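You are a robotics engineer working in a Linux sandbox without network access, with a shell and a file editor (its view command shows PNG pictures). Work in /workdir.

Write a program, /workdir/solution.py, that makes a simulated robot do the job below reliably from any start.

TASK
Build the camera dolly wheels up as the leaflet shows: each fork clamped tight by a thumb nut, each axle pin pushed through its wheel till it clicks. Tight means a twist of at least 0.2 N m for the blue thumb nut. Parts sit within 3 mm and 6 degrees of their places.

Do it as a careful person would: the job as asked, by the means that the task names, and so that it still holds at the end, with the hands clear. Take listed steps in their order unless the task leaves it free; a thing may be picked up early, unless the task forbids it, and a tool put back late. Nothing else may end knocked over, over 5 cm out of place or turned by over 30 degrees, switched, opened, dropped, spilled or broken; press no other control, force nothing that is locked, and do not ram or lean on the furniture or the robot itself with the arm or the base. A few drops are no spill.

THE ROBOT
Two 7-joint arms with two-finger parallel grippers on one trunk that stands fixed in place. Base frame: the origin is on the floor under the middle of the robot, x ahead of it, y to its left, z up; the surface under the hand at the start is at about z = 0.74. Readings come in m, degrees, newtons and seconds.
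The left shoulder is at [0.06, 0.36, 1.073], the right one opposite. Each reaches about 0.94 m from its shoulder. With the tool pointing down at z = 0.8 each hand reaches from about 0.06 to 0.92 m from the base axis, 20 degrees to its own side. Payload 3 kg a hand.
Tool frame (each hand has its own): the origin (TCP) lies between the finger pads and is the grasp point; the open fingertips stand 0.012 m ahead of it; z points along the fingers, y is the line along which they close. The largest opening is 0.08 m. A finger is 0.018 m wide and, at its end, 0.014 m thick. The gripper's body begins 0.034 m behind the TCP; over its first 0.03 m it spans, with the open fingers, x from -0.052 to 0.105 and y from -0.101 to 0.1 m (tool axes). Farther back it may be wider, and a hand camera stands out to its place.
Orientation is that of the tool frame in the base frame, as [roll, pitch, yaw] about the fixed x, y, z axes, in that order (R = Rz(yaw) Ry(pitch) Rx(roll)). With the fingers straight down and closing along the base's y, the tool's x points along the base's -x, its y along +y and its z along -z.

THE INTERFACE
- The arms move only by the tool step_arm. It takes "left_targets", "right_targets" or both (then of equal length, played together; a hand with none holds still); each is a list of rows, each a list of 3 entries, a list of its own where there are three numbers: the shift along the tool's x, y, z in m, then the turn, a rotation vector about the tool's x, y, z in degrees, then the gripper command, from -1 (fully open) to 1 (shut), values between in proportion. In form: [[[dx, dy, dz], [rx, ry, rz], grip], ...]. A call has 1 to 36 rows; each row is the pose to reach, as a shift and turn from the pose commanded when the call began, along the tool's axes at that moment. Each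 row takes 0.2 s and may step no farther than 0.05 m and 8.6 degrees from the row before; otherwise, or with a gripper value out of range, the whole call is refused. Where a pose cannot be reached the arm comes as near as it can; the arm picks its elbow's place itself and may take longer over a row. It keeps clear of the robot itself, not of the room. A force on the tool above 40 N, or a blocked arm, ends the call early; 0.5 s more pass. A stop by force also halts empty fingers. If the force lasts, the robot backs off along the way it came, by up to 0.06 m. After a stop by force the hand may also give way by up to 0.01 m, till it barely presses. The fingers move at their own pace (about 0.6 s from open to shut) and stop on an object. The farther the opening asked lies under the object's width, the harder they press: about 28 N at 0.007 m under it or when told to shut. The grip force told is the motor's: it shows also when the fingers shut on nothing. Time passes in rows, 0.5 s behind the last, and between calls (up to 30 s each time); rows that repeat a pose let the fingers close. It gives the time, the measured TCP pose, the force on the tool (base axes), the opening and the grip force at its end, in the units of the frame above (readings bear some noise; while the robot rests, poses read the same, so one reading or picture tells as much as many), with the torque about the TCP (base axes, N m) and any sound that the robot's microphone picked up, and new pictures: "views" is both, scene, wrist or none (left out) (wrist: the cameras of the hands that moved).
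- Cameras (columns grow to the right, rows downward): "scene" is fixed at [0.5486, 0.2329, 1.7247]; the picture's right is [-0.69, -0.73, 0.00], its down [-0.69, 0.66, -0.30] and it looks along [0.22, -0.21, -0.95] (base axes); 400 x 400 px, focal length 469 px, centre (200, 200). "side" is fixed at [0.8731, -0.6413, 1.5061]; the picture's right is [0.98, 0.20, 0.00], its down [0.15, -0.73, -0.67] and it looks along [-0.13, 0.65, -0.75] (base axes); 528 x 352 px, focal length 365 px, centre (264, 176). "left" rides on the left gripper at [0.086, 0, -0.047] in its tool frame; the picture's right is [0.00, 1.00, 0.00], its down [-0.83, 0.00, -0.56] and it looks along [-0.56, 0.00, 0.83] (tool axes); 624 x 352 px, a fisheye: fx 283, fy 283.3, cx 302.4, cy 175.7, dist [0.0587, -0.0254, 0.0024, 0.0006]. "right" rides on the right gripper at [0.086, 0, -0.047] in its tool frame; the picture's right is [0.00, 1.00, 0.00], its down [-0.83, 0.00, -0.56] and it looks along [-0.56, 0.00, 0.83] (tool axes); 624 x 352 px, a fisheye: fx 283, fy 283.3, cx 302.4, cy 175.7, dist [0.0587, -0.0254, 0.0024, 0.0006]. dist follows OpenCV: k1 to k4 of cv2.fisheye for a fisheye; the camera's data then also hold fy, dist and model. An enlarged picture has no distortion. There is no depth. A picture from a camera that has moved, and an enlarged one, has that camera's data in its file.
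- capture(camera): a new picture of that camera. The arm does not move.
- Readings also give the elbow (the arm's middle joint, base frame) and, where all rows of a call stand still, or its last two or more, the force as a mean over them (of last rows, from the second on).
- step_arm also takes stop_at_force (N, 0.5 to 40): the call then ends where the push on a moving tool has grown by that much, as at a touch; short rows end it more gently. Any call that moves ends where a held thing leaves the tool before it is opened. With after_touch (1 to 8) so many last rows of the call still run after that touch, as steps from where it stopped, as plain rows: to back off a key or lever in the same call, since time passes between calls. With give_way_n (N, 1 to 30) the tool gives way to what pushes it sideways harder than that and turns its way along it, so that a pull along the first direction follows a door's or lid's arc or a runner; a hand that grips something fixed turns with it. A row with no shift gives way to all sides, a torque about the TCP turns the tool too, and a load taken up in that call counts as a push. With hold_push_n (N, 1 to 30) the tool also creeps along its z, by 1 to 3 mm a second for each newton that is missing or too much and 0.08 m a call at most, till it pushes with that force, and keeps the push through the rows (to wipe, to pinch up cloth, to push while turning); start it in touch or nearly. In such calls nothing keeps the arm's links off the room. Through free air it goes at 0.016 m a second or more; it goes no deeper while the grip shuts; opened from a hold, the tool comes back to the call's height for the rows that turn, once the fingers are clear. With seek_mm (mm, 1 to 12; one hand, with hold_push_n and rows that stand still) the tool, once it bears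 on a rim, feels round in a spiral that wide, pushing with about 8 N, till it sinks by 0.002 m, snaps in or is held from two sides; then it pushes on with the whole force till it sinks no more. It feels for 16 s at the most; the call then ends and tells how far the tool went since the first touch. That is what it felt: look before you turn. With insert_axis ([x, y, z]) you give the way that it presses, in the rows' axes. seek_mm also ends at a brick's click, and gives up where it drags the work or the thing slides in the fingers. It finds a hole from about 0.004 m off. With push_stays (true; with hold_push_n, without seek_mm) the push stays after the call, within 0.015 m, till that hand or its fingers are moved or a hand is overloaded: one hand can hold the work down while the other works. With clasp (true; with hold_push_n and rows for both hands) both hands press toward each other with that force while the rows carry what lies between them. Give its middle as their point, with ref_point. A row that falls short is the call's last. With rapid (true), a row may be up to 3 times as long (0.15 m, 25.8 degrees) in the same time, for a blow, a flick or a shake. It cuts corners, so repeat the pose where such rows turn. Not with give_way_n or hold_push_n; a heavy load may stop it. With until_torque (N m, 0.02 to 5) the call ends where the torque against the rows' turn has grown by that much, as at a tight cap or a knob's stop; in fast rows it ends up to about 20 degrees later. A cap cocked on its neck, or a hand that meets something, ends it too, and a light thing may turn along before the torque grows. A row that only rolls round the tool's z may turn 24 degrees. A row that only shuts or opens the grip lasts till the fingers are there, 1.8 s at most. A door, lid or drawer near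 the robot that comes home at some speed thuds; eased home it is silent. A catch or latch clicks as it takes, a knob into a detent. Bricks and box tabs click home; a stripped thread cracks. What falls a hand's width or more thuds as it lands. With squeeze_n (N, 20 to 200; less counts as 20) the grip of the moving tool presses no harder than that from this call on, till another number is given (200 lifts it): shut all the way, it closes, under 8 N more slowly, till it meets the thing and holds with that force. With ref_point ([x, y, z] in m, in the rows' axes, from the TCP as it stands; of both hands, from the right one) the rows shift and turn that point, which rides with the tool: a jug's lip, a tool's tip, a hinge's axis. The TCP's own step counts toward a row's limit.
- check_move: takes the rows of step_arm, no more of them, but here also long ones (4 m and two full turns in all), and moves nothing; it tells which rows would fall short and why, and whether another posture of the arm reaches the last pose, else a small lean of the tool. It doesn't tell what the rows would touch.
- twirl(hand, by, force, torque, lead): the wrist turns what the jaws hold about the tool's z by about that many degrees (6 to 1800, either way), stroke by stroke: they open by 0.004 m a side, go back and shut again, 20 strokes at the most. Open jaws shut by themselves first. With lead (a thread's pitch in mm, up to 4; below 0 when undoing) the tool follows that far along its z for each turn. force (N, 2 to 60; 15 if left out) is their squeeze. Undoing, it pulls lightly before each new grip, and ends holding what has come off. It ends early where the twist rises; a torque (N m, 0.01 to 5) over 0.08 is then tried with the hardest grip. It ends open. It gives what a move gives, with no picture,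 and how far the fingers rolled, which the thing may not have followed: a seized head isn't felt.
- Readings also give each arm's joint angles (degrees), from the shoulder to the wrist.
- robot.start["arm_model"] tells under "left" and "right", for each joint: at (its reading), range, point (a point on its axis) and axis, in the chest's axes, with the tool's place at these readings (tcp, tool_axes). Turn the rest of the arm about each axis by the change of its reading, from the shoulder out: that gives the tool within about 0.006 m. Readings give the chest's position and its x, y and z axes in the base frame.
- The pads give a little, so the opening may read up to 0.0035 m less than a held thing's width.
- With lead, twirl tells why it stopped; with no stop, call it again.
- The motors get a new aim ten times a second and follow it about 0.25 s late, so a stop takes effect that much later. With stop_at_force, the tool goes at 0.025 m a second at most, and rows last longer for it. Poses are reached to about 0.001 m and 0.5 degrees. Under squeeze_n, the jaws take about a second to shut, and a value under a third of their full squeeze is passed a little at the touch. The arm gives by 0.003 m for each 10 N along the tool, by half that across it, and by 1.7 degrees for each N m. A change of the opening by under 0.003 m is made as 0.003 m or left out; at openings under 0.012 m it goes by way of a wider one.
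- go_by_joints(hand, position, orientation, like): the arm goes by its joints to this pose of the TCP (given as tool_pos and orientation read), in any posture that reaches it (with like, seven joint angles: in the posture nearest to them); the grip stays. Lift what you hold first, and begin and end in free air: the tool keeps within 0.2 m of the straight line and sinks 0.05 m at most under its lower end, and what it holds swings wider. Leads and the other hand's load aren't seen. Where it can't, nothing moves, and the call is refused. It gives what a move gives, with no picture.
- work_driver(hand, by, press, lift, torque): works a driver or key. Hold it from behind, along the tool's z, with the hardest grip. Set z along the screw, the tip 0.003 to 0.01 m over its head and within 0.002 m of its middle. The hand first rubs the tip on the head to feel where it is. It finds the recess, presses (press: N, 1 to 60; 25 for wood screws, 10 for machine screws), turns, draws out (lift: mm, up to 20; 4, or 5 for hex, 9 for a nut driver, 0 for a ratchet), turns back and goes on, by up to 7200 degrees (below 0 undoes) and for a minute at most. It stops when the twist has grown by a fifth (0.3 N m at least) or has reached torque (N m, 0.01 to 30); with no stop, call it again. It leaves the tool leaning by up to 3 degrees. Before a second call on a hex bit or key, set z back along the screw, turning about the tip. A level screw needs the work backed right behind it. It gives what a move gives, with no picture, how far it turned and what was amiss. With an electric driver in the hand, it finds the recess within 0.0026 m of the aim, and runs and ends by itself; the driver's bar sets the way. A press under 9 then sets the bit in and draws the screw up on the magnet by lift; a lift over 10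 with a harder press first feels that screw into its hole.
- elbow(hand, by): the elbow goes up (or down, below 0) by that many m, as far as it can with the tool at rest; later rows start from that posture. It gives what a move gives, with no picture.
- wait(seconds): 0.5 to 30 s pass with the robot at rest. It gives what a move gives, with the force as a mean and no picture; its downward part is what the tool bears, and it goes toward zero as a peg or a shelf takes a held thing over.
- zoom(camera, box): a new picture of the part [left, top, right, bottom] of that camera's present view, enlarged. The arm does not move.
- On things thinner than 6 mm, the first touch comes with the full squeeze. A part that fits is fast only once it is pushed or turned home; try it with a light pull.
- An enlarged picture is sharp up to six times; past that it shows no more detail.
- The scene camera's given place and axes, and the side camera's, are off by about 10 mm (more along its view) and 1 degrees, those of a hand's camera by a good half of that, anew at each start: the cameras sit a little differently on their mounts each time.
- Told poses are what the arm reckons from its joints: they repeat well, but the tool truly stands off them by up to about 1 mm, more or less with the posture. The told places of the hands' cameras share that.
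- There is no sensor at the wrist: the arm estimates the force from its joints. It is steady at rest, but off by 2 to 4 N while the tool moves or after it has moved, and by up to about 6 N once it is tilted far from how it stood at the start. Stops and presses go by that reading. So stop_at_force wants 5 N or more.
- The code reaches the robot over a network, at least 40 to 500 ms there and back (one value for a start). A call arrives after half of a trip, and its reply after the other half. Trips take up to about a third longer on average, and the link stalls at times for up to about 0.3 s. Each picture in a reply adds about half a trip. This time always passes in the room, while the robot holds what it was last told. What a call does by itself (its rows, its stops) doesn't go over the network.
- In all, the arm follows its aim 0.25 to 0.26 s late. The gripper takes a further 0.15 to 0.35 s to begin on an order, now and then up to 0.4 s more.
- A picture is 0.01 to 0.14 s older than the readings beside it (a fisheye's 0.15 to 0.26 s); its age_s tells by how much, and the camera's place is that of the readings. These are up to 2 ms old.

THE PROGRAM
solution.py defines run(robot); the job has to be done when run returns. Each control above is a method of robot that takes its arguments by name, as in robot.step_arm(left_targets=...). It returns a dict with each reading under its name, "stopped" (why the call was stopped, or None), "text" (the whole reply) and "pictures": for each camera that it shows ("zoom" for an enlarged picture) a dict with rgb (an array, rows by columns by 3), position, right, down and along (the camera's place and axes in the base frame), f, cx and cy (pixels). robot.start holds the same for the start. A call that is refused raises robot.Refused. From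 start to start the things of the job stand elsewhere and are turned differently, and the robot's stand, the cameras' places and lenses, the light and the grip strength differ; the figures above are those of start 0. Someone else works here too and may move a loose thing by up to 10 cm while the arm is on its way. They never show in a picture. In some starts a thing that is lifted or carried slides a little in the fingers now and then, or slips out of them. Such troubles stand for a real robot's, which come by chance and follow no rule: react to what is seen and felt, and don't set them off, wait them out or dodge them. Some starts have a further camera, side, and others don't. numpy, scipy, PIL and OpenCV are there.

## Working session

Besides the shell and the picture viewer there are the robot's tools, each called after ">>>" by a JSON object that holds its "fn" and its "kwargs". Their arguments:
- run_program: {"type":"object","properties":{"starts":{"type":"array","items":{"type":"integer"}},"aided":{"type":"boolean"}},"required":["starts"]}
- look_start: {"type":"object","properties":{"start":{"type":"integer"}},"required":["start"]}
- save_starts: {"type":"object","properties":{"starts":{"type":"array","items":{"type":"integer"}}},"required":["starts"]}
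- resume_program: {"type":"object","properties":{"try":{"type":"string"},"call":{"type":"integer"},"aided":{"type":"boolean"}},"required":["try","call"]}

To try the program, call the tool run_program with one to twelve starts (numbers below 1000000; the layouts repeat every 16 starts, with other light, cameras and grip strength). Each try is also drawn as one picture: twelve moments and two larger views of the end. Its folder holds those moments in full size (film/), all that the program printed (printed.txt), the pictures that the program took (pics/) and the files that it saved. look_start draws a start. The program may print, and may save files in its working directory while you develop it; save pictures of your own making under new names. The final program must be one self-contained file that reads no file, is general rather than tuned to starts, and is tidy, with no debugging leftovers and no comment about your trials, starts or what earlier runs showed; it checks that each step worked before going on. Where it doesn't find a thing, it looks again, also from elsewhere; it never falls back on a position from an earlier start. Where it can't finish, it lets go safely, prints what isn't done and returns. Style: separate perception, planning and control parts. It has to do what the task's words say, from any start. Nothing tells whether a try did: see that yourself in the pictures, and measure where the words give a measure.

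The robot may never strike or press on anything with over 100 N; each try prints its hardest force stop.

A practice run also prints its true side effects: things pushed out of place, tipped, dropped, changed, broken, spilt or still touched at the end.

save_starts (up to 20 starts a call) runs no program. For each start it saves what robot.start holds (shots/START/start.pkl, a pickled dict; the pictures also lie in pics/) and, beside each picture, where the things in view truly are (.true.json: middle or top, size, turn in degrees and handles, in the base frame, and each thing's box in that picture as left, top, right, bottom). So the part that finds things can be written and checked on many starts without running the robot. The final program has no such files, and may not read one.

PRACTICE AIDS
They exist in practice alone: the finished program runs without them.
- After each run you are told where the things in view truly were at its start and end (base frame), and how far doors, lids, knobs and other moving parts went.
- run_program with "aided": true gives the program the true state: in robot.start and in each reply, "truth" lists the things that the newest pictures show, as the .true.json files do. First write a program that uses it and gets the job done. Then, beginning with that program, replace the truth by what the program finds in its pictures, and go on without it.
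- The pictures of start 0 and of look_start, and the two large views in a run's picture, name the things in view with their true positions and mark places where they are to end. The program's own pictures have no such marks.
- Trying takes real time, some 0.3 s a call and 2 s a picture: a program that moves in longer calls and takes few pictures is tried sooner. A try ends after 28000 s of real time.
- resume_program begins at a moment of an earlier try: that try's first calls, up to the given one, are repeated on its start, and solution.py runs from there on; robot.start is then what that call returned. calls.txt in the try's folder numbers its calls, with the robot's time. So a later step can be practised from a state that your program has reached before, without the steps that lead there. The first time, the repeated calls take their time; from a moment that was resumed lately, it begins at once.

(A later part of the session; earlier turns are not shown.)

```bash
cd /workdir && cat src/32_grasps.py src/35_drag.py src/40_control.py
```

```text
# ----------------------------------------------------------------------------------------------
# Planning: grasps and moves
# ----------------------------------------------------------------------------------------------

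# A grip is the tool's pose in a part's frame. These are the ones with which the parts are mounted.
GRIPS = {"fork": [tool_pose((SLOT_X, 0, 30.0), heading) for heading in (90, -90)],
         "nut": [tool_pose((0, 0, z), 0) for z in (16.0, 18.5)],
         "wheel": [tool_pose((0, 0, 23.0), heading) for heading in (90, -90)],
         "pin": [tool_pose((PIN_HEAD / 2, 0, z), 180) for z in (6.5, 8.0)]}
WIDTHS = {"fork": 30.0, "nut": 25.0, "wheel": 18.0, "pin": 15.0}
SEAT_YAWS = {"fork": (0,), "nut": (90, -90), "wheel": (0, 180), "pin": (0,)}
HOVERS = {"fork": (-34, 0, -22), "nut": (-12, 0, -24), "wheel": (-22, 0, -42), "pin": (-35, 0, -48)}

# Where a toppled part can be pinched: the point, the line along which the fingers close, the width.
PINCHES = {"fork": [((SLOT_X, 0, z), X, 30.0) for z in (18, 30)] + [((x, 0, 2), Y, 38.0) for x in (12, 26)],
           "nut": [((0, 0, 10), Y, 25.0)],
           "wheel": [((0, 0, 12), X, 18.0), ((0, 0, 0), Y, 50.0)],
           "pin": [((PIN_HEAD / 2, 0, 0), Y, 15.0)]}

HAND_BOXES = [((-52, -101, -110), (52, 101, -34)), ((0, -35, -80), (105, 35, -34))]
GAPE = 13.0
LOOK_HEIGHT = 62.0
MOST_LEAN = 45

Grasp = namedtuple("Grasp", "cost tool grip width")


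def hand_boxes(width):
    """The room that the hand takes when it is opened for a thing of this width."""
    return np.array(gripper_shape(width + GAPE).boxes + HAND_BOXES, float)


def hand_bottom(tool, width):
    return tool[2, 3] + (hand_boxes(width) * tool[2, :3]).min(1).sum(1).min()


def clearance(tool, width, obstacles):
    """The least room between the open hand and the obstacles."""
    points = apply(inverse(tool), obstacles)
    points = points[np.abs(points).max(1) < 135]
    gaps = [np.maximum(np.maximum(low - points, points - high), 0) for low, high in hand_boxes(width)]
    return np.linalg.norm(gaps, axis=2).min(initial=25.0)


def spins(kind, part):
    """The poses of a part that cannot be told from this one."""
    if kind == "fork":
        return [part]
    axis = part[:3, 2 if kind == "nut" else 0]
    level = unit(np.cross(Z, axis) + 1e-6 * np.cross(axis, X))
    if kind == "nut":
        first = pose(part[:3, 3], rotation=np.column_stack([np.cross(level, axis), level, axis]))
        return [first @ pose(yaw=angle) for angle in range(0, 360, 15)]
    first = pose(part[:3, 3], rotation=np.column_stack([axis, level, np.cross(axis, level)]))
    near_top = np.arange(-MOST_LEAN, MOST_LEAN + 1, 5 if kind == "wheel" else 2.5)
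    return [first @ turn(angle * X) for angle in (near_top if abs(axis[2]) < 0.3 else range(0, 360, 15))]


def tilt_of(kind, part):
    """How far a part is tipped from the way that it is mounted."""
    upright = part[2, 2] if kind in ("fork", "nut") else np.hypot(part[2, 1], part[2, 2])
    return np.degrees(np.arccos(np.clip(upright, -1, 1)))


def can_approach(reach, tool):
    return reach.allows(tool, tool @ pose(-LOOK_HEIGHT * Z), shifted(tool, 32 * Z))


def grasp_cost(bench, reach, tool, room):
    """What speaks against a grasp: little room, a leaning or twisted hand, and having failed before."""
    return 0.5 * max(0, 10 - room) ** 2 + lean_of(tool) / 2 + reach.twist(tool) / 30 + 40 * bench.failures(tool)


def mounting_grasps(bench, reach, kind, part):
    """The grasps of a loose part with which it can be mounted straight away."""
    obstacles, floor, width, grasps = bench.obstacles(part), lowest(kind, part), WIDTHS[kind], []
    for spun, grip in itertools.product(spins(kind, part), GRIPS[kind]):
        tool, shallow = spun @ grip, grip[2, 3] - GRIPS[kind][0][2, 3]
        if lean_of(tool) < MOST_LEAN + 1 and can_approach(reach, tool) and hand_bottom(tool, width) > floor - 1.2:
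            room = clearance(tool, width, obstacles)
            if room >= 2:
                grasps.append(Grasp(grasp_cost(bench, reach, tool, room) + 12 * shallow, tool, grip, width))
    return grasps


def laying(kind, grip, width):
    """How a held part is laid down most nearly upright: the cost, the tool's lean and its height."""
    options = []
    for lean in range(-MOST_LEAN - 10, MOST_LEAN + 1, 5):
        tool = tool_pose((0, 0, 0), 0, lean)
        part = tool @ inverse(grip)
        bottom = lowest(kind, part)
        drop = max(0.0, bottom - hand_bottom(tool, width) + 1.5)
        options.append((tilt_of(kind, part) + 3 * drop + (lean / 20) ** 2, lean, TABLE_Z - bottom + drop))
    return cheapest(options)


def pinch_poses(kind, part):
    """Tool poses that pinch a part however it lies, clear of what it lies on, each with the width."""
    floor = lowest(kind, part) + 2.0
    for spun, (point, line, width), sign in itertools.product(spins(kind, part), PINCHES[kind], (1, -1)):
        across = sign * spun[:3, :3] @ line
        if abs(across[2]) > 0.35 or (kind == "wheel" and width < 20 and spun[2, 2] < 0.995):
            continue
        down = unit(across[2] * across - Z)
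        plumb = pose(apply(spun, point), rotation=np.column_stack([np.cross(across, down), across, down]))
        for lean in (-50, -40, -30, -15, 0, 15, 25, 30, 35):
            tool = plumb @ turn(-lean * Y)
            rise = max(0.0, floor - hand_bottom(tool, width))
            if rise * abs(tool[2, 0]) < 7.5 and rise * abs(tool[2, 2]) < 10:
                yield shifted(tool, rise * Z), width


def righting_grasps(bench, reach, kind, part):
    """The grasps of a loose part with which it can be laid down elsewhere, as upright as may be."""
    obstacles, grasps = np.vstack([bench.obstacles(part), apply(part, SHAPES[kind].points)]), []
    for tool, width in pinch_poses(kind, part):
        if can_approach(reach, tool):
            grip, room = inverse(part) @ tool, clearance(tool, width, obstacles)
            cost = grasp_cost(bench, reach, tool, room) + 2 * laying(kind, grip, width)[0] + 60 * (room < 1)
            grasps.append(Grasp(cost, tool, grip, width))
    return grasps


def any_grasps(bench, reach, kind, part):
    return mounting_grasps(bench, reach, kind, part) or righting_grasps(bench, reach, kind, part)


def placings(reach, kind, seat, grip):
    """The turns of a part about the vertical with which an arm can bring it to its seat, each with a cost."""
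    options = []
    for yaw in SEAT_YAWS[kind]:
        tool = seat @ pose(yaw=yaw) @ grip
        if reach.allows(tool, tool @ pose(HOVERS[kind])):
            options.append((-reach.roll(tool) if kind == "nut" else reach.twist(tool), yaw))
    return options


def grasps_for(bench, reach, kind, site, grasps):
    return [grasp for grasp in grasps if placings(reach, kind, bench.seat(site, kind), grasp.grip)]


def next_move(bench, arms, kind, active):
    """The cheapest way to mount one more part of a kind: the cost, the arm, the loose part and the site."""
    moves, midline = [], bench.deck[1, 3]
    for arm, part in itertools.product(arms, bench.loose[kind]):
        grasps, place = mounting_grasps(bench, arm.reach, kind, part), middle(kind, part)
        for site in bench.due(kind):
            grasp, seat = cheapest(grasps_for(bench, arm.reach, kind, site, grasps)), bench.seat(site)[:3, 3]
            if grasp:
                across = sum(max(0, -arm.reach.sign * (spot[1] - midline)) for spot in (place, seat))
                order = abs(place[1] - midline) if kind == "fork" else 10 * (arm is not active)
                moves.append((grasp.cost + across + order + seat[0] / 20, arm, part, site))
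    return cheapest(moves)


def next_shift(bench, arms, kind, parts):
    """The cheapest way to take up one of these parts so as to lay it down better: the cost, arm and part."""
    return cheapest((grasp.cost, arm, part) for arm, part in itertools.product(arms, parts)
                    for grasp in any_grasps(bench, arm.reach, kind, part))


def spare_place(bench, arm, users):
    """The tool's pose for laying the held part on a free spot, if it can be within one of these arms' reach."""
    kind, grip, width = arm.load
    _, lean, height = laying(kind, grip, width)
    obstacles, spots, options = bench.obstacles(), [], []
    for spot in itertools.product(range(610, 881, 30), range(-420, 421, 30), [TABLE_Z]):
        room = np.linalg.norm(obstacles[:, :2] - spot[:2], axis=1).min() - RADII[kind]
        excess = min(user.reach.excess(tool_pose(spot + 20 * Z, 0)) for user in users)
        if room > 8 and not intrusion([bench.deck], [spot], 0) and arm.reach.excess(tool_pose(spot, 0)) < 0:
            way = np.linalg.norm(spot - arm.tool[:3, 3])
            spots.append((way / 8 + max(0, 55 - room) + 2 * max(0, excess + 25) + max(0, 660 - spot[0]) / 5, spot))
    for (cost, spot), heading in itertools.product(sorted(spots)[:15], range(0, 360, 30)):
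        tool = tool_pose((0, 0, height), heading, lean)
        tool = shifted(tool, (spot - middle(kind, tool @ inverse(grip))) * (1, 1, 0))
        if can_approach(arm.reach, tool):
            cramped = 0.5 * max(0, 15 - clearance(tool, width, obstacles)) ** 2
            rolled = abs(abs(arm.reach.roll(tool)) - 75) / 15
            options.append((cost + cramped + rolled + 40 * bench.failures(tool), tool))
    return cheapest(options)


# ----------------------------------------------------------------------------------------------
# Planning: drawing the deck within reach
# ----------------------------------------------------------------------------------------------

DRAG_RADIUS = 130.0
NEAREST_DECK_X = 665.0
REACH_MARGIN = 15.0
WORK_SPOTS = ((0, 0, 19), (SLOT_X, 0, 30), (WALLS[-1] + PIN_SHAFT + 20, 0, 38))

Pull = namedtuple("Pull", "cost arm site grip width shift in_the_way")


def site_excess(deck, site, arm):
    """By how much the work at a site lies beyond an arm's reach."""
    return max(arm.reach.excess(tool_pose(spot, 0)) for spot in apply(deck @ site.offset, WORK_SPOTS))


def own_arm(deck, site, arms):
    """The arm on the side to which a site's fork points."""
    return max(arms, key=lambda arm: arm.reach.sign * (deck @ site.offset)[1, 0])


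def dragged(deck, site, shift, steps=5):
    """The deck's poses as it is pulled along a straight line: it swings about a stud, not about a fork."""
    poses, stud = [], site.offset[:3, 3] * (1, 1, 0)
    for _ in range(steps):
        lever, step = deck[:3, :3] @ stud, shift / steps
        swing = np.degrees((lever[0] * step[1] - lever[1] * step[0]) / (DRAG_RADIUS ** 2 + lever @ lever))
        deck = pose(deck[:3, 3] + lever + step, yaw_of(deck) + swing * ("nut" not in site.parts)) @ pose(-stud)
        poses.append(deck)
    return poses


def intrusion(decks, points, margin):
    """How far the deck, grown by a margin, runs into a set of points."""
    depths = [(np.add(DECK_HALF, margin) - np.abs(apply(inverse(deck), points)[:, :2])).min(1) for deck in decks]
    return np.max(depths, initial=0.0)


def handles(site):
    """The grips by which the deck can be pulled at a site, and the width that they hold."""
    if "nut" not in site.parts:
        return [tool_pose((0, 0, 17.5), heading) for heading in (0, 180)], 2 * STUD_RADIUS
    return ([] if "pin" in site.parts else GRIPS["fork"]), WIDTHS["fork"]


def next_pull(bench, arms, kind):
    """The pull that best brings the sites within reach while the deck runs into little."""
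    loose = [(other, part, apply(part, SHAPES[other].points[::4])) for other in STEPS for part in bench.loose[other]
             if other not in RACKS]
    racks, pulls = bench.rack_points()[::3], []
    for site, shift in itertools.product(bench.sites, itertools.product(range(-168, 1, 12), range(-84, 85, 12))):
        shift, (grips, width) = np.r_[shift, 0.0], handles(site)
        tools = [(arm, grip, bench.seat(site) @ grip) for arm in arms for grip in grips]
        holds = [(arm.reach.twist(tool) / 60 + max(0, -arm.reach.sign * tool[1, 3]) / 10, arm, grip)
                 for arm, grip, tool in tools if arm.reach.allows(tool, shifted(tool, shift))]
        decks = dragged(bench.deck, site, shift) if holds else None
        if not holds or decks[-1][0, 3] < NEAREST_DECK_X:
            continue
        short = {other: site_excess(decks[-1], other, own_arm(decks[-1], other, arms)) + REACH_MARGIN
                 for other in bench.sites}
        if min(short[other] for other in bench.due(kind)) > 0:
            continue
        depths = [(intrusion(decks, points, 8), other, part) for other, part, points in loose]
        cost, arm, grip = cheapest(holds)
        cost += sum(25 + excess / 2 for excess in short.values() if excess > 0) + np.linalg.norm(shift) / 10
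        cost += 3 * sum(depth for depth, _, _ in depths) + 10 * intrusion(decks, racks, 4)
        cost += 0.3 * sum(intrusion(decks[-1:], points, 45) for _, _, points in loose)
        cost += 0.4 * abs(yaw_of(decks[-1]) - 90)
        pulls.append(Pull(cost, arm, site, grip, width, shift, [entry[1:] for entry in depths if entry[0] > 14]))
    return cheapest(pulls)


# ----------------------------------------------------------------------------------------------
# Control
# ----------------------------------------------------------------------------------------------

CLEAR_Z = 811.0
FULL_OPENING = 80.0
TOUCH_N = 8.0

Load = namedtuple("Load", "kind grip width")


class Mishap(Exception):
    """A step went wrong in a way that a fresh look and another go may mend."""


class Arm:
    """One arm with its gripper and its camera."""

    def __init__(self, robot, side):
        self.robot, self.side = robot, side
        self.reach = Reach(1 if side == "left" else -1)
        self.lens = robot.start["pictures"][side]
        self.mount = NOMINAL_MOUNT
        self.grip = -1.0
        self.load = None
        self._read(robot.start)
        self.came_from = self.tool

    def _read(self, reply):
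        rotation = Rotation.from_euler("xyz", reply[self.side + "_orientation"], degrees=True).as_matrix()
        self.tool = pose(1000 * np.array(reply[self.side + "_tool_pos"]), rotation=rotation)
        self.width = 1000 * reply[self.side + "_width"]
        self.squeeze = reply[self.side + "_grasp_force"]
        self.wrist = reply[self.side + "_joint angles"][6]
        self.stopped, self.text = reply.get("stopped"), reply.get("text", "")

    def _call(self, control, **arguments):
        try:
            return getattr(self.robot, control)(**arguments)
        except self.robot.Refused as refusal:
            raise Mishap(f"the robot refused a call: {refusal}") from refusal

    def play(self, steps, **options):
        """Runs one call of steps, each from the pose commanded now; true if nothing stopped it."""
        rows = [[np.divide(step[:3], 1000).tolist(), np.array(step[3:], float).tolist(), self.grip] for step in steps]
        self.came_from = self.tool
        self._read(self._call("step_arm", **{self.side + "_targets": rows}, views="none", **options))
        if self.load and self.width < 4:
            kind, self.load = self.load.kind, None
            raise Mishap(f"a {kind} slipped from the fingers")
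        return not self.stopped

    def follow(self, poses, **options):
        """Runs through poses and comes to rest at the last; true if nothing stopped it."""
        poses, start = list(poses) + [poses[-1]], self.tool
        for first in range(0, len(poses), 20):
            batch = poses[first:first + 20]
            if not self.play([difference(start, frame) for frame in batch], **options):
                return False
            start = batch[-1]
        return True

    def move(self, *targets, stride=35.0):
        """Straight lines through free air."""
        if not self.follow(self.reach.path([self.tool, *targets], min(stride, 25.0) if self.load else stride)):
            raise Mishap(f"the {self.side} arm was stopped: {self.stopped}")
        if not within(self.tool, targets[-1], 9.0, 6.0):
            raise Mishap(f"the {self.side} arm fell short of its aim")

    def hang(self, tool):
        """How far the fingers, or what they hold, reach below the tool's point."""
        bottom = lowest(self.load.kind, tool @ inverse(self.load.grip)) if self.load else np.inf
        return max(20.0, tool[2, 3] - bottom)

    def travel(self, target, height=CLEAR_Z):
        """Up till everything passes over a height, across, and down to the target."""
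        ends = [] if within(self.tool, target, 15.0, 20.0) else [self.tool, target]
        self.move(*[shifted(end, max(0.0, height + self.hang(end) - end[2, 3]) * Z) for end in ends], target)

    def feel(self, target, force=TOUCH_N):
        """Slowly along a line till the target or a touch; how far short of the target it ended."""
        self.follow(self.reach.path([self.tool, target], 4.0), stop_at_force=force)
        return np.linalg.norm(target[:3, 3] - self.tool[:3, 3])

    def seek(self):
        """Feels round for a hole with what the fingers hold."""
        self.play([np.zeros(6)] * 2, hold_push_n=TOUCH_N, seek_mm=3)

    def lift(self, height):
        self.move(shifted(self.tool, height * Z), stride=15.0)

    def preshape(self, opening):
        """Sets the opening that the jaws take during the next move."""
        self.grip = float(np.clip(1 - 2 * opening / FULL_OPENING, -1, 1))

    def jaws(self, opening, **options):
        self.preshape(opening)
        self.play([np.zeros(6)] * 2, **options)

    def let_go(self):
        """Opens just enough and draws the fingers back."""
        self.load = None
        self.jaws(max(self.width + 10, 20))
        self.move(self.tool @ pose(-40 * Z), stride=15.0)

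    def roll_left(self, way):
        """How far the wrist can still roll, clockwise (1) or back (-1)."""
        return ROLL_SPAN + way * self.reach.sign * (self.wrist - ROLL_MIDDLE)

    def screw(self, angle, advance):
        """Rolls the hand about its fingers while it advances along them."""
        count = max(1, int(np.ceil(abs(angle) / 22)))
        if not self.play([np.array([0, 0, advance, 0, 0, angle]) * (k + 1) / count for k in range(count)]):
            raise Mishap(f"the {self.side} arm was stopped: {self.stopped}")

    def tighten(self, torque):
        """Turns what is between the jaws a little; whether the twist rose to the torque."""
        self._read(self._call("twirl", hand=self.side, by=60, force=60, torque=torque))
        self.preshape(self.width)
        return "rose to the torque" in self.text

    def park(self):
        self.travel(tool_pose((520, 400 * self.reach.sign, 960), 0), height=880)

    def aimed(self, point, distance, heading, lean):
        """The tool pose from which the camera looks straight at a point; headings count toward the other arm."""
        tool = tool_pose((0, 0, 0), -self.reach.sign * heading, lean)
        return shifted(tool, point - apply(tool @ self.mount, distance * Z))

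    def look(self, point, radius):
        """An enlarged view of what lies within a radius of a point."""
        local = apply(inverse(self.tool @ self.mount), point)
        size = np.array(self.lens["rgb"].shape[1::-1])
        half = int(np.clip(self.lens["f"] * np.arctan2(radius, np.linalg.norm(local)), 50, size[1] // 2 - 1))
        centre = np.clip(lens_project(self.lens, local).astype(int), half, size - half)
        reply = self._call("zoom", camera=self.side, box=np.r_[centre - half, centre + half].tolist())
        return View(reply["pictures"]["zoom"], self.tool, self.mount, self.width)
```

```bash
cd /workdir && cat src/50_lookout.py
```

```text
# ----------------------------------------------------------------------------------------------
# The job: looking
# ----------------------------------------------------------------------------------------------

# A view is given by the hand's heading and lean, and maybe by the camera's distance.
VIEW_ANGLES = ((0, -10), (65, -5), (-30, 0), (135, -8), (25, 12))
CALIBRATION_VIEWS = ((0, 0, 150), (90, -25, 240), (180, 0, 150), (100, 10, 170), (20, -25, 200))
OVERVIEWS = ((745, 0, 0, -14), (700, 50, 60, -8), (790, -40, -35, -5))
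STATIONS = {"left": (270.0, 20.0), "right": (-330.0, -80.0)}
SWEEP = [np.array([x, y, TABLE_Z]) for x in (650, 830) for y in range(-420, 421, 140)]
FOUND = 0.5

# The axis along which each kind of part goes to its seat, and how far from it the part may still be.
WAYS = {"nut": (Z, 9), "wheel": (Z, 4), "pin": (X, 28)}


class Lookout:
    """Takes the hands' cameras about and keeps the bench up to date with what they show."""

    def __init__(self, arms, bench):
        self.arms, self.bench = arms, bench
        self.active = arms[0]
        self.angles = deque(VIEW_ANGLES)

    def use(self, arm):
        """Clears the table for one arm."""
        if arm is not self.active:
            self.active.park()
        self.active = arm
        return arm

    def look_down(self, point, distance, radius):
        """A view of a spot, each time from another side, by the hand in use if that one gets there."""
        others = [arm for arm in self.arms if arm is not self.active and not self.active.load]
        self.angles.rotate(-1)
        for arm, angles in itertools.product([self.active] + others, self.angles):
            tool = arm.aimed(point, distance, *angles)
            if arm.reach.allows(tool) and arm.reach.sign * tool[1, 3] > -190:
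                if not arm.load:
                    arm.preshape(FULL_OPENING)
                self.use(arm).travel(tool)
                return arm.look(point, radius)
        return None

    def overview(self, arm, variant):
        """Wide views of an arm's half of the table, from the outside inward."""
        x, aside, heading, lean = OVERVIEWS[variant % len(OVERVIEWS)]
        views = []
        for y in STATIONS[arm.side]:
            point = np.array([x, y + aside * arm.reach.sign, TABLE_Z])
            self.use(arm).travel(arm.aimed(point, 340, heading, lean))
            views.append(arm.look(point, 200))
        return views

    def calibrate(self, arm, fork):
        """Finds how the hand's camera is mounted, from a fork seen from several sides."""
        sightings, misfit = [], 0.0
        for heading, lean, distance in CALIBRATION_VIEWS:
            point = middle("fork", fork)
            tool = arm.aimed(point, distance, heading, lean)
            if misfit <= 0.6 and arm.reach.allows(tool):
                arm.travel(tool)
                view = arm.look(point, 65)
                score, seen = relocate(view, SHAPES["fork"], fork, point, FREE, slack=18)
                if score >= FOUND:
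                    sightings.append((view, seen))
                    arm.mount, fork, misfit = solve_mount(sightings)
        if len(sightings) < 4 or misfit > 0.6:
            arm.mount = NOMINAL_MOUNT
        return arm.mount is not NOMINAL_MOUNT

    def calibrated_overview(self, arm):
        for variant in range(5):
            views = self.overview(arm, variant)
            found = (detect(view, "fork", LEVEL, 3) for view in views[::-1])
            forks = next(filter(None, ([fork for score, fork in each if score >= FOUND] for each in found)), [])
            if forks and self.calibrate(arm, forks[variant // 2 % len(forks)]):
                for view in views:
                    view.remount(arm.mount)
                return views
        raise Mishap(f"the {arm.side} camera could not be calibrated")

    def survey(self):
        """Calibrates both cameras and finds the deck and the loose parts."""
        for arm in self.arms[::-1]:
            arm.park()
        views = [view for arm in self.arms for view in self.calibrated_overview(arm)]
        if not any(self.note_deck(view, FOUND) for view in views[::-2]):
            self.find_deck()
        for kind in STEPS:
            found = [entry for view in views for entry in detect(view, kind) if entry[0] >= SEEN]
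            for _, part in leaders(found, len(self.bench.sites), partial(overlap, kind)):
                self.bench.note(kind, at_rest(kind, part))

    def note_deck(self, view, least):
        score, deck = best_of(detect(view, "deck", count=2), (0, None))
        if score >= least:
            before = 90 if self.bench.deck is None else yaw_of(self.bench.deck)
            self.bench.deck = at_rest("deck", deck) @ pose(yaw=180 * (abs(wrapped(yaw_of(deck) - before)) > 90))
        return score >= least

    def find_deck(self):
        point = np.array([770.0, -30.0, TABLE_Z]) if self.bench.deck is None else self.bench.deck[:3, 3]
        for distance in (320, 340, 380, 400, 420):
            view = self.look_down(point, distance, 220)
            if view and self.note_deck(view, GLIMPSED):
                return
        raise Mishap("the deck was not found")

    def search(self, kind, spots):
        """Looks for a missing part near these spots, then all over the table; whether it was found."""
        bench = self.bench
        for spot in spots + sorted(SWEEP, key=lambda place: np.linalg.norm(place - spots[0])):
            point = np.r_[np.clip(spot[:2], (610, -440), (880, 440)), TABLE_Z + 15]
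            view = self.look_down(point, 230, 135)
            found = detect_stray(view, kind, bench.things(), point) if view else []
            score, part = best_of([(score - 0.06 * bench.letdowns(kind, part), part) for score, part in found
                                   if not bench.knows(kind, part)], (0, None))
            if score >= FOUND:
                site = bench.site_holding(kind, part)
                if site:
                    site.begun = True
                else:
                    bench.note(kind, part)
                return True
        return False

    def refind(self, arm, kind, part):
        """The pose of a loose part from close by."""
        bench, shape, point = self.bench, SHAPES[kind], middle(kind, part)
        bench.forget(kind, part, gone=True)
        view = arm.look(point, RADII[kind] + 20).behind(bench.things())
        score, seen = relocate(view, shape, part, point) if is_at_rest(kind, part) else (0, None)
        if score < PLAIN:
            free_score, free = relocate(view, shape, part, point, FREE)
            score, seen = (free_score, free) if free_score > score + 0.1 else (score, seen)
        if score < SEEN or not shows_colour(view, kind, seen):
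            bench.vanished.append((kind, part))
            raise Mishap(f"a {kind} is no longer where it was")
        bench.note(kind, seen)
        return seen

    def locate_site(self, view, site):
        """Renews the deck's pose from a close view of one of its sites; whether the view shows that."""
        bench, seat = self.bench, self.bench.seat(site)
        view = view.behind([(kind, frame) for kind, frame in bench.mounted() if not np.allclose(frame, seat)])
        if site.parts:
            score, fork = relocate(view, SHAPES["fork"], seat, seat[:3, 3])
            deck, least = fork @ inverse(site.offset), SEEN
        else:
            (score, deck), least = relocate(view, site.landmarks, bench.deck, seat[:3, 3]), GLIMPSED
        if score >= least:
            stud = np.r_[apply(deck, site.offset[:3, 3])[:2], TABLE_Z + DECK_TOP]
            bench.deck = pose(stud, yaw_of(deck)) @ pose(-site.offset[:3, 3])
        return score >= least

    def locate_load_and_site(self, arm, site):
        """Renews the grip on the held part and the pose of the site below; whether that was seen."""
        kind, part = arm.load.kind, arm.tool @ inverse(arm.load.grip)
        view = arm.look((apply(self.bench.seat(site), (30, 0, 10)) + middle(kind, part)) / 2, 78)
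        score, part = held_pose(view, kind, part)
        if score < GLIMPSED or abs(arm.width - arm.load.width) > 3:
            raise Mishap(f"the {kind} does not sit in the fingers")
        arm.load = arm.load._replace(grip=inverse(part) @ arm.tool)
        if not self.locate_site(view.behind([(kind, part)]), site):
            return False
        if kind == "pin" and not shows_colour(view, "wheel", self.bench.seat(site, "wheel")):
            site.parts.pop()
            raise Mishap(f"the wheel is gone from the {site.name} site")
        return True

    def pin_depth(self, arm, site):
        """How deep the held pin is in its fork, which may have been pushed along instead."""
        seat, pin = self.bench.seat(site, "wheel"), arm.tool @ inverse(arm.load.grip)
        view = arm.look(seat[:3, 3], 60).behind([("pin", pin)])
        score, step = along_its_way(view, "wheel", seat, -X, 24)
        proud = difference(self.bench.seat(site, "pin"), pin)[0] - (step[0] if score >= SEEN else 0)
        return PIN_SHAFT - proud

    def inspect(self, arm, site, kind):
        """Looks down on a site for the part that was set on; the step by which it lies from its seat."""
        bench = self.bench
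        tools = [(abs(heading), bench.seat(site) @ tool_pose((35, -15 * np.sign(heading), 95), heading))
                 for heading in (90, -90, 60, -60)]
        tools.sort(key=lambda entry: (-entry[0], abs(arm.reach.roll(entry[1]) - arm.reach.roll(arm.tool))))
        for tool in filter(arm.reach.allows, (tool for _, tool in tools)):
            arm.travel(tool)
            view, seat, score = arm.look(apply(bench.seat(site), (40, 0, 22)), 70), bench.seat(site, kind), 0
            if kind == "fork":
                score, fork = relocate(view.behind(bench.mounted()), SHAPES[kind], seat, seat[:3, 3], FREE)
                step = difference(seat, fork)
            elif self.locate_site(view.behind([(kind, seat)]), site):
                score, step = along_its_way(view.behind(bench.mounted()), kind, bench.seat(site, kind), *WAYS[kind])
            if score >= SEEN:
                return step
        raise Mishap(f"no {kind} is seen at the {site.name} site")
```

```bash
cd /workdir && cat src/60_job.py; cat dev/harness.py; cat dev/exp1.py; cat dev/wrapper.py
```

```text
# ----------------------------------------------------------------------------------------------
# The job: handling
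# ----------------------------------------------------------------------------------------------

HOVER_CHANGES = ((0, 0, 0), (-6, 14, -8), (6, -14, -16), (0, 0, -25))
THREAD_PITCH = 1.25
ADVANCE_PER_TURN = 1.05
NUT_GRIP_Z = 21.0
NUT_SQUEEZE_N = 35
TIGHT_NM = 0.22


class Fitter:
    """Takes parts up and mounts them."""

    def __init__(self, lookout):
        self.lookout, self.bench = lookout, lookout.bench

    @contextmanager
    def trying(self, tool):
        """Remembers a pose of the hand if it leads to a mishap, so that another is chosen next."""
        try:
            yield
        except Mishap:
            self.bench.failed_poses.append(tool)
            raise

    def hover_over(self, arm, grasp):
        self.lookout.use(arm).preshape(grasp.width + GAPE)
        with self.trying(grasp.tool):
            arm.travel(grasp.tool @ pose(-LOOK_HEIGHT * Z))

    def grab(self, arm, tool, width, name):
        """Goes down round a thing and shuts the fingers on it."""
        arm.move(tool @ pose(-28 * Z))
        if arm.feel(tool) > 3 and arm.feel(tool) > 3:
            raise Mishap(f"the fingers met something on the way to a {name}")
        arm.jaws(0)
        if abs(arm.width - width) > 4:
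            raise Mishap(f"the fingers missed a {name}")

    def take(self, arm, kind, part, choices):
        """Takes a loose part up by the best of the grasps that a function lists for its pose."""
        grasp = cheapest(choices(part))
        for _ in range(3):
            self.hover_over(arm, grasp)
            part = self.lookout.refind(arm, kind, part)
            planned, grasp = grasp, cheapest(choices(part))
            if not grasp:
                raise Mishap(f"a {kind} cannot be grasped as it lies")
            if within(planned.tool, grasp.tool, 10.0, 20.0):
                break
        else:
            self.hover_over(arm, grasp)
        with self.trying(grasp.tool):
            self.grab(arm, grasp.tool, grasp.width, kind)
        self.bench.forget(kind, part)
        arm.load = Load(kind, grasp.grip, grasp.width)
        arm.lift(32)

    def lay_down(self, arm):
        """Lays the held part on a free spot of the table."""
        bench, kind = self.bench, arm.load.kind
        users = [own_arm(bench.deck, site, self.lookout.arms) for site in bench.sites if kind not in site.parts]
        place = spare_place(bench, arm, users or [arm])
        if not place:
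            raise Mishap(f"there is no room to lay a {kind} down")
        with self.trying(place[1]):
            arm.travel(shifted(place[1], 25 * Z))
        arm.feel(shifted(place[1], -4 * Z))
        arm.let_go()

    def bring(self, arm, site):
        """Carries the held part near its site and looks at both; the tool's pose that would seat the part."""
        bench, kind = self.bench, arm.load.kind
        for attempt, change in enumerate(HOVER_CHANGES):
            placing = cheapest(placings(arm.reach, kind, bench.seat(site, kind), arm.load.grip))
            if not placing:
                raise Mishap(f"the {site.name} site is out of reach")
            spin = pose(yaw=placing[1])
            arm.travel(bench.seat(site, kind) @ spin @ arm.load.grip @ pose(np.add(HOVERS[kind], change)))
            if self.lookout.locate_load_and_site(arm, site):
                tool = bench.seat(site, kind) @ spin @ arm.load.grip
                if lean_of(tool) > 12:
                    raise Mishap(f"the {kind} has swung in the fingers")
                return tool
            if attempt % 2 == 0:
                self.lookout.find_deck()
        if site.parts == ["fork"]:
            site.parts.pop()
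        raise Mishap(f"the {site.name} site was not seen")

    def set_down(self, arm, site, rest, start, allowance, seek=False):
        """Lowers the held part from a height over where it is to rest till it bears there."""
        for _ in range(3):
            tool = shifted(self.bring(arm, site), rest * Z)
            arm.move(shifted(tool, (start + 6) * Z))
            arm.move(shifted(tool, start * Z))
            arm.feel(shifted(tool, -4 * Z))
            if seek and arm.tool[2, 3] - tool[2, 3] > allowance:
                arm.seek()
            if arm.tool[2, 3] - tool[2, 3] <= allowance:
                return
            arm.lift(tool[2, 3] + start + 6 - arm.tool[2, 3])
        raise Mishap(f"the {arm.load.kind} does not go into its seat at the {site.name} site")

    def place_fork(self, arm, site):
        self.set_down(arm, site, 0, STUD_HEIGHT + 2, 1.8, seek=True)

    def finish_fork(self, arm, site):
        step = np.abs(self.lookout.inspect(arm, site, "fork"))
        if step[2] > 2 or step[3:5].max() > 2.5 or step[:2].max() > 6 or step[5] > 6:
            raise Mishap(f"the fork is not seated at the {site.name} site")

    def place_nut(self, arm, site):
        """Sets the nut on its stud and starts it on the thread."""
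        self.set_down(arm, site, STUD_HEIGHT - NUT_SEAT_Z, 3, 1.8)
        stud, start = pose(self.bench.seat(site)[:3, 3]), shifted(arm.tool, -1.5 * Z)
        turns = [pose(-THREAD_PITCH * angle / 360 * Z, -angle) for angle in np.arange(0, max(arm.roll_left(1), 1), 7.5)]
        arm.follow([stud @ step @ inverse(stud) @ start for step in turns])

    def finish_nut(self, arm, site):
        tight = False
        for _ in range(5):
            height = self.lookout.inspect(arm, site, "nut")[2]
            if tight and height < 1.0:
                return
            tight = self.run_nut_down(arm, site, height)
        raise Mishap(f"the nut at the {site.name} site does not get tight")

    def run_nut_down(self, arm, site, height):
        """Turns a nut down from a height over its seat till the pads slip on it; whether it is tight then."""
        place = apply(self.bench.seat(site, "nut"), NUT_GRIP_Z * Z)
        tool = tool_pose(place, arm.reach.middle_heading(pose(place)) + ROLL_SPAN - 5)
        opening, due = WIDTHS["nut"] + 7.5, 360 * (max(height, 0) / ADVANCE_PER_TURN + 0.4)
        arm.preshape(opening + 1)
        arm.travel(tool @ pose(-32 * Z))
        arm.jaws(opening + 1, squeeze_n=NUT_SQUEEZE_N)
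        self.grab(arm, tool, WIDTHS["nut"], "nut")
        while due > 0:
            angle = arm.roll_left(1)
            arm.screw(angle, 1.0)
            due -= max(angle, 90)
            arm.jaws(opening)
            arm.screw(-arm.roll_left(-1) if due > 0 else -120, -1.0)
            if due > 0:
                arm.jaws(0)
                if abs(arm.width - WIDTHS["nut"]) > 4:
                    raise Mishap("the fingers lost a nut")
        arm.jaws(opening, squeeze_n=200)
        tight = arm.tighten(TIGHT_NM)
        arm.lift(40)
        return tight

    def place_wheel(self, arm, site):
        self.set_down(arm, site, 0, FORK_TOP + WHEEL_RADIUS - AXLE_Z + 2, 5)

    def finish_wheel(self, arm, site):
        if np.abs(self.lookout.inspect(arm, site, "wheel")[:3]).max() > 3:
            raise Mishap(f"the wheel does not lie in its fork at the {site.name} site")

    def place_pin(self, arm, site):
        """Pushes the pin into fork and wheel from outside, as far as it slides freely."""
        for _ in range(3):
            tool, outward = self.bring(arm, site), self.bench.seat(site)[:3, 0]
            start = shifted(tool, (PIN_SHAFT + 10) * outward)
            arm.move(shifted(start, 45 * Z), start)
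            arm.move(shifted(tool, (PIN_SHAFT + 3) * outward))
            arm.feel(shifted(tool, (PIN_SHAFT - 22) * outward), 15)
            if self.lookout.pin_depth(arm, site) >= 8:
                return
            arm.move(start, shifted(start, 45 * Z), stride=15.0)
        raise Mishap(f"the pin does not go into the fork at the {site.name} site")

    def finish_pin(self, arm, site):
        for _ in range(4):
            proud = self.lookout.inspect(arm, site, "pin")[0]
            if proud < 1.0:
                return
            self.squeeze_pin(arm, site, proud)
        raise Mishap(f"the pin at the {site.name} site does not click home")

    def squeeze_pin(self, arm, site, proud):
        """Presses a pin home between one finger on its head and one behind the fork."""
        seat = self.bench.seat(site)
        heading = 90 * np.sign(wrapped(heading_of(arm.tool) - yaw_of(seat)))
        tool = seat @ tool_pose(((WALLS[0] + WALLS[-1] + PIN_HEAD + proud) / 2, 0, AXLE_Z + 16), heading)
        arm.jaws(FULL_OPENING, squeeze_n=200)
        arm.move(shifted(tool, 25 * Z))
        if arm.feel(tool) > 3 and arm.feel(tool) > 3:
            raise Mishap("the fingers met something on the way to a pin")
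        arm.preshape(0)
        arm.follow([shifted(arm.tool, -share * proud / 2 * seat[:3, 0]) for share in (0, 0, 0.3, 0.6, 1, 1, 1, 1)])
        arm.jaws(0)
        arm.let_go()

    def draw_deck(self, pull):
        """Pulls the deck over the table by one of its studs or forks."""
        bench, arm, site = self.bench, self.lookout.use(pull.arm), pull.site
        arm.preshape(pull.width + GAPE + 3)
        arm.travel(bench.seat(site) @ pull.grip @ pose(-LOOK_HEIGHT * Z))
        if not self.lookout.locate_site(arm.look(apply(bench.seat(site), (25, 0, 10)), 75), site):
            raise Mishap("the deck is no longer where it was")
        self.grab(arm, bench.seat(site) @ pull.grip, pull.width, "stud")
        arm.move(shifted(arm.tool, pull.shift + 2 * unit(pull.shift)), stride=10.0)
        bench.deck = dragged(bench.deck, site, pull.shift)[-1]
        arm.let_go()
        self.lookout.find_deck()


# ----------------------------------------------------------------------------------------------
# The job: the leaflet's steps in order
# ----------------------------------------------------------------------------------------------

PATIENCE = 16


class Job:
    def __init__(self, robot):
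        self.arms = [Arm(robot, side) for side in ("left", "right")]
        self.bench = Bench()
        self.lookout = Lookout(self.arms, self.bench)
        self.fitter = Fitter(self.lookout)
        self.spots = [np.array([750.0, 0.0, TABLE_Z])]

    def note_spots(self):
        """Notes where the hand in use has just been, as the likeliest places of a part that goes missing."""
        here, before = (tool[:3, 3] for tool in (self.lookout.active.tool, self.lookout.active.came_from))
        self.spots = [here + min(50, np.linalg.norm(before - here)) * unit(before - here), here, (here + before) / 2]

    def mount(self, arm, kind, part, site):
        def choices(frame):
            return grasps_for(self.bench, arm.reach, kind, site, mounting_grasps(self.bench, arm.reach, kind, frame))

        self.fitter.take(arm, kind, part, choices)
        getattr(self.fitter, "place_" + kind)(arm, site)
        arm.let_go()
        self.finish(arm, kind, site)

    def finish(self, arm, kind, site):
        site.begun = False
        getattr(self.fitter, "finish_" + kind)(self.lookout.use(arm), site)
        site.parts.append(kind)

    def shift(self, kind, parts):
        """Lays one of these parts down again: upright, out of the way and within reach."""
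        plan = next_shift(self.bench, self.arms, kind, parts)
        if not plan:
            raise Mishap(f"no {kind} can be grasped")
        _, arm, part = plan
        self.fitter.take(arm, kind, part, partial(any_grasps, self.bench, arm.reach, kind))
        self.fitter.lay_down(arm)
        self.note_spots()

    def make_way(self, kind):
        """Draws the deck nearer if no site that is due is within reach, else lays a part down better."""
        bench, arms = self.bench, self.arms
        if all(site_excess(bench.deck, site, own_arm(bench.deck, site, arms)) > -3 for site in bench.due(kind)):
            pull = next_pull(bench, arms, kind)
            if not pull:
                raise Mishap("the deck cannot be drawn within reach")
            if pull.in_the_way:
                self.shift(pull.in_the_way[0][0], [pull.in_the_way[0][1]])
            else:
                self.fitter.draw_deck(pull)
        else:
            awkward = [part for part in bench.loose[kind]
                       if not any(mounting_grasps(bench, arm.reach, kind, part) for arm in arms)]
            self.shift(kind, awkward or bench.loose[kind])

    def advance(self):
        """Does the one thing that is next; false if a part is nowhere to be found."""
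        bench = self.bench
        for kind in filter(bench.lacks, STEPS):
            return self.lookout.search(kind, self.spots) or self.lookout.search(kind, self.spots)
        kind = next(filter(bench.due, STEPS))
        begun = [site for site in bench.due(kind) if site.begun]
        move = None if begun else next_move(bench, self.arms, kind, self.lookout.active)
        if begun:
            self.finish(own_arm(bench.deck, begun[0], self.arms), kind, begun[0])
        elif move:
            self.mount(move[1], kind, *move[2:])
        else:
            self.make_way(kind)
        return True

    def free_hand(self):
        """Lays down or lets go what the hand in use holds, and raises it."""
        arm = self.lookout.active
        if arm.load:
            arm.lift(max(0.0, CLEAR_Z + arm.hang(arm.tool) - arm.tool[2, 3]))
            self.fitter.lay_down(arm)
            self.note_spots()
        elif arm.squeeze > 5 and arm.width > 4:
            arm.let_go()
        elif arm.tool[2, 3] < CLEAR_Z + 20:
            arm.move(arm.tool @ pose(-30 * Z), stride=15.0)

    def build(self):
        """Works through the steps for as long as it gets on."""
        shaken, most, idle = False, 0, 0
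        while any(map(self.bench.due, STEPS)) and idle < PATIENCE:
            try:
                if shaken:
                    self.free_hand()
                    self.lookout.find_deck()
                shaken = False
                if not self.advance():
                    return
            except Mishap as mishap:
                print(f"Looking again: {mishap}.")
                if not shaken:
                    self.note_spots()
                shaken = True
            count = len(self.bench.mounted())
            most, idle = max(most, count), 0 if count > most else idle + 1

    def withdraw(self):
        for action in (self.free_hand, self.lookout.active.park):
            try:
                action()
            except Mishap as mishap:
                print(f"While withdrawing, {mishap}.")


def run(robot):
    job = Job(robot)
    try:
        job.lookout.survey()
        job.build()
    except Mishap as mishap:
        print(f"Giving up: {mishap}.")
    job.withdraw()
    for site in job.bench.sites:
        missing = [kind for kind in STEPS if kind not in site.parts]
        if missing:
            print(f"Not done at the {site.name} site: {', '.join(missing)}.")
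"""Development wrapper: logs calls, fits and overlays of the program in dev/sol.py."""
import sys,time,pickle,os,re,traceback; sys.path.insert(0,'/workdir/dev'); sys.path.insert(0,'/workdir')
import numpy as np, cv2
np.set_printoptions(precision=1,suppress=True,linewidth=200)
def shape_key(S,shape):
    for k,s in S.SHAPES.items():
        if s is shape: return k
    return 'marks' if len(shape.rods) else 'gripper'
def state_of(job):
    b=job.bench
    return dict(deck=b.deck,sites=[(s.parts,s.begun) for s in b.sites],loose=b.loose,racked=b.racked,vanished=b.vanished,failed_poses=b.failed_poses,
        mounts=[a.mount for a in job.arms],grips=[a.grip for a in job.arms],active=job.arms.index(job.lookout.active),spots=job.spots)
def restore(job,d):
    b=job.bench; b.deck,b.loose,b.racked,b.vanished,b.failed_poses=(d[k] for k in('deck','loose','racked','vanished','failed_poses'))
    for s,(p,g) in zip(b.sites,d['sites']): s.parts,s.begun=p,g
    for a,m,g in zip(job.arms,d['mounts'],d['grips']): a.mount,a.grip=m,g
    job.lookout.active=job.arms[d['active']]; job.spots=d['spots']
def install(S, robot, n0=0):
    from pv import draw
    log=open('log.txt','w'); st=dict(t=0,n=n0,pic=0,t0=time.time(),depth=0); recs=[]
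    def L(*a): print('%6.1f #%d'%(st['t'],st['n']),*a,file=log,flush=True)
    S.L=L; S.st=st
    class R:
        start=robot.start; Refused=robot.Refused
        def __getattr__(s,name):
            f=getattr(robot,name)
            def call(**kw):
                try: r=f(**kw)
                except robot.Refused as e: L('REFUSED',name,e); raise
                st['n']+=1; st['t']=r.get('time_s',st['t'])
                if 'truth' in r: st['truth']=r['truth']
                if name!='zoom':
                    h='left' if 'left_targets' in kw or kw.get('hand')=='left' else 'right'; rows=kw.get(h+'_targets',[])
                    extra=[l for l in r['text'].split('\n') if not l.startswith(('right_','left_','chest','time_s')) and 'joints allow' not in l and not l.startswith('stopped in row')]
                    stop=re.sub(r'stopped in row (\d+) \(\w+ hand\): the force on the tool changed.*',r'TOUCH\1',r['stopped'] or '')
                    opts=' '.join('%s=%s'%(k,v) for k,v in kw.items() if k not in('views','left_targets','right_targets','hand'))
                    o=r[h+'_orientation']; T=S.pose(rotation=S.Rotation.from_euler('xyz',o,degrees=True).as_matrix())
                    L('   ',('' if name=='step_arm' else name+' ')+h[0],len(rows),opts,np.array(r[h+'_tool_pos'])*1000,'hd%.0f/%.0f'%(S.wrapped(S.heading_of(T)),S.lean_of(T)),'F',np.array(r[h+'_force']),'Tz',r[h+'_wrist_torque'][2],'w%.1f/%.0f'%(r[h+'_width']*1000,r[h+'_grasp_force']),'j7',r[h+'_joint angles'][6],stop,' | '.join(extra))
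                return r
            return call
    os.makedirs('ov',exist_ok=True); os.makedirs('states',exist_ok=True)
    look=S.Arm.look
    def look2(s,*a,**k):
        v=look(s,*a,**k); st['pic']+=1; v.idx=st['pic']; v.shared=dict(n=0,im=None); v.width=s.width
        cv2.imwrite('ov/%03d.png'%v.idx,v.rgb[...,::-1]); return v
    S.Arm.look=look2
    def wrap(name):
        f=getattr(S,name)
        def g(view,what,*a,**k):
            t=time.time(); st['depth']+=1
            try: r=f(view,what,*a,**k)
            finally: st['depth']-=1
            if st['depth']: return r
            kind=what if isinstance(what,str) else shape_key(S,what); shape=S.SHAPES[what] if isinstance(what,str) else what
            if name.startswith('detect'):
                L(name,'p%d'%view.idx,kind,'%.1fs'%(time.time()-t),' '.join('%.2f%s/%d/t%d'%(s,S.middle(kind,x),S.yaw_of(x),S.tilt_of(kind,x)) for s,x in r)); new=[x for s,x in r if s>.4]
            elif name=='along_its_way':
                L(name,'p%d'%view.idx,kind,'%.2f'%r[0],r[1]); new=[S.nudged(a[0],r[1])]
            else:
                L(name,'p%d'%view.idx,kind,'%.2f'%r[0],S.difference(a[0],r[1]),'at',r[1][:3,3],'%.1f'%S.yaw_of(r[1]),'' if kind not in S.COLOUR_SPOTS else 'col%d'%S.shows_colour(view,kind,r[1])); new=[r[1]]
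            recs.append(dict(name=name,idx=view.idx,kind=kind,shape=None if kind in S.SHAPES else (shape.edges,shape.sides),args=a,kw=k,result=r,lens={k:v for k,v in view.lens.items() if k!='rgb'},tool=view.tool,camera=view.camera,width=view.width,
                blockers=[(shape_key(S,sh),fr) for sh,fr in view.blockers[1:]]))
            im=draw(view,[(shape,x) for x in new],base=view.shared['im'],first=view.shared['n']); view.shared['n']+=len(new); view.shared['im']=im
            cv2.imwrite('ov/%03d.jpg'%view.idx,im[...,::-1]); return r
        setattr(S,name,g)
    for n in('detect','detect_stray','relocate','held_pose','along_its_way'): wrap(n)
    sm=S.solve_mount
    def sm2(x):
        r=sm(x); L('mount',np.round(S.difference(S.NOMINAL_MOUNT,r[0]),2).tolist(),'%.2f'%r[2]); return r
    S.solve_mount=sm2
    def show(x):
        if isinstance(x,np.ndarray): return x[:3,3] if x.shape==(4,4) else x
        if isinstance(x,S.Pull): return '%s %s %s'%(x.arm.side,x.site.name,x.shift)
        if isinstance(x,float): return '%.1f'%x
        return getattr(x,'side',getattr(x,'name',x if isinstance(x,(str,int)) else ''))
    def trace(C,name):
        f=getattr(C,name)
        def g(s,*a,**k):
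            if name=='advance':
                pickle.dump(state_of(s),open('states/%d.pkl'%st['n'],'wb')); pickle.dump(recs,open('recs.pkl','wb'))
                L('==== advance',[len(x.parts) for x in s.bench.sites],'deck',s.bench.deck[:2,3],'%.1f'%S.yaw_of(s.bench.deck))
            else: L('==',name,*[show(x) for x in a])
            try: r=f(s,*a,**k)
            except S.Mishap as e:
                if not getattr(e,'told',0): L('!!',name,e); e.told=1
                raise
            if name in('pin_depth','run_nut_down','calibrate','search'): L('->',name,r)
            return r
        setattr(C,name,g)
    for C in(S.Job,S.Fitter,S.Lookout):
        for n in list(vars(C)):
            if not n.startswith('_') and n not in('use','trying','note_spots','note_deck','locate_site','locate_load_and_site','hover_over','set_down','finish','look_down','refind','inspect','take','grab'): trace(C,n)
    def done():
        L('END real %.0fs pics %d'%(time.time()-st['t0'],st['pic'])); pickle.dump(recs,open('recs.pkl','wb'))
    return R(),done
def go(robot,resume=None,patch=None):
    """resume: path of a state file named by its call number."""
    import sol as S
    r,done=install(S,robot,int(os.path.basename(resume)[:-4]) if resume else 0)
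    if resume:
        init=S.Job.__init__; lens=pickle.load(open('/workdir/shots/0/start.pkl','rb'))['pictures']
        def init2(s,robot): init(s,robot); restore(s,pickle.load(open(resume,'rb')))
        S.Job.__init__=init2; S.Lookout.survey=lambda s:None
        pics=robot.start.setdefault('pictures',{})
        for side in('left','right'):
            if side not in pics: pics[side]=lens[side]
    if patch: patch(S)
    try: S.run(r)
    except Exception: S.L(traceback.format_exc()); raise
    finally: done()
import sys,pickle; sys.path.insert(0,'/workdir/dev')
import numpy as np, harness, sol as S
from sol import *
def run(robot):
    robot.start.setdefault('pictures',{}); robot.start['pictures'].setdefault('left',pickle.load(open('/workdir/shots/0/start.pkl','rb'))['pictures']['left'])
    r,done=harness.install(S,robot,123); L=S.L
    arm=Arm(r,'left'); place=np.array([627.4,29.2,774.2])
    def truth(tag):
        rep=robot.capture(camera='left')
        T=rep['truth']; T=T['things'] if isinstance(T,dict) else T
        near=lambda t,d:np.linalg.norm(np.array(t['centre'][:2])*1000-place[:2])<d
        L('TRUTH',tag,[(t['centre'],t['yaw']) for t in T if 'nut' in t['name'] and near(t,30)],'deck',[t['yaw'] for t in T if 'deck' in t['name']],'fork',[t['yaw'] for t in T if 'fork' in t['name'] and near(t,45)],'hd %.1f'%heading_of(arm.tool))
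    tool=tool_pose(place,arm.reach.middle_heading(pose(place))+ROLL_SPAN-5)
    arm.preshape(33.5); arm.travel(tool@pose(-32*Z)); arm.jaws(33.5,squeeze_n=20)
    arm.move(tool@pose(-28*Z)); arm.feel(tool)
    def strokes(n,tag=None):
        for k in range(n):
            arm.jaws(0); arm.screw(arm.roll_left(1),1.0); arm.jaws(32.5)
            if tag: truth(tag)
            arm.screw(-arm.roll_left(-1),-1.0)
    strokes(6); strokes(4,'sq20')
    def scan(tag,taus,z=21,shut=True,a=5):
        for tau in taus:
            arm.move(tool_pose((*place[:2],753.1+z),0))
            if shut: arm.jaws(0); place[:2]=arm.tool[:2,3]
            h=heading_of(arm.tool)
            arm.play([np.array([0,0,0,0,0,x]) for x in (a,a,a)],until_torque=tau)
            L('TRIAL',tag,'z',z,'tau',tau,'stop' if arm.stopped else 'none','turned %.1f'%(h-heading_of(arm.tool)),arm.squeeze)
            if shut: arm.jaws(33)
    scan('free',(.04,.04,.07,.07,.1,.1),shut=False)
    scan('sq20',(.12,.16,.2,.24,.28)*2); truth('scan20')
    arm.jaws(33,squeeze_n=30); arm.screw(-arm.roll_left(-1),0); strokes(2,'sq30')
    arm.jaws(33,squeeze_n=200); strokes(3,'full')
    scan('full',(.25,.3,.35,.4,.45,.5,.6)*2); truth('scanfull')
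    scan('full',(.3,.35,.4,.45,.5,.6),z=15); truth('deep')
    arm.move(tool_pose((*place[:2],773),0)); arm.jaws(33,squeeze_n=20); arm.jaws(0)
    for k in range(8):
        arm.play([np.array([0,0,2.0,0,0,0.])]*2)
        if arm.stopped or arm.tool[2,3]<767: break
    done()
import sys; sys.path.insert(0,'/workdir/dev')
import harness
def run(robot): harness.go(robot)
```

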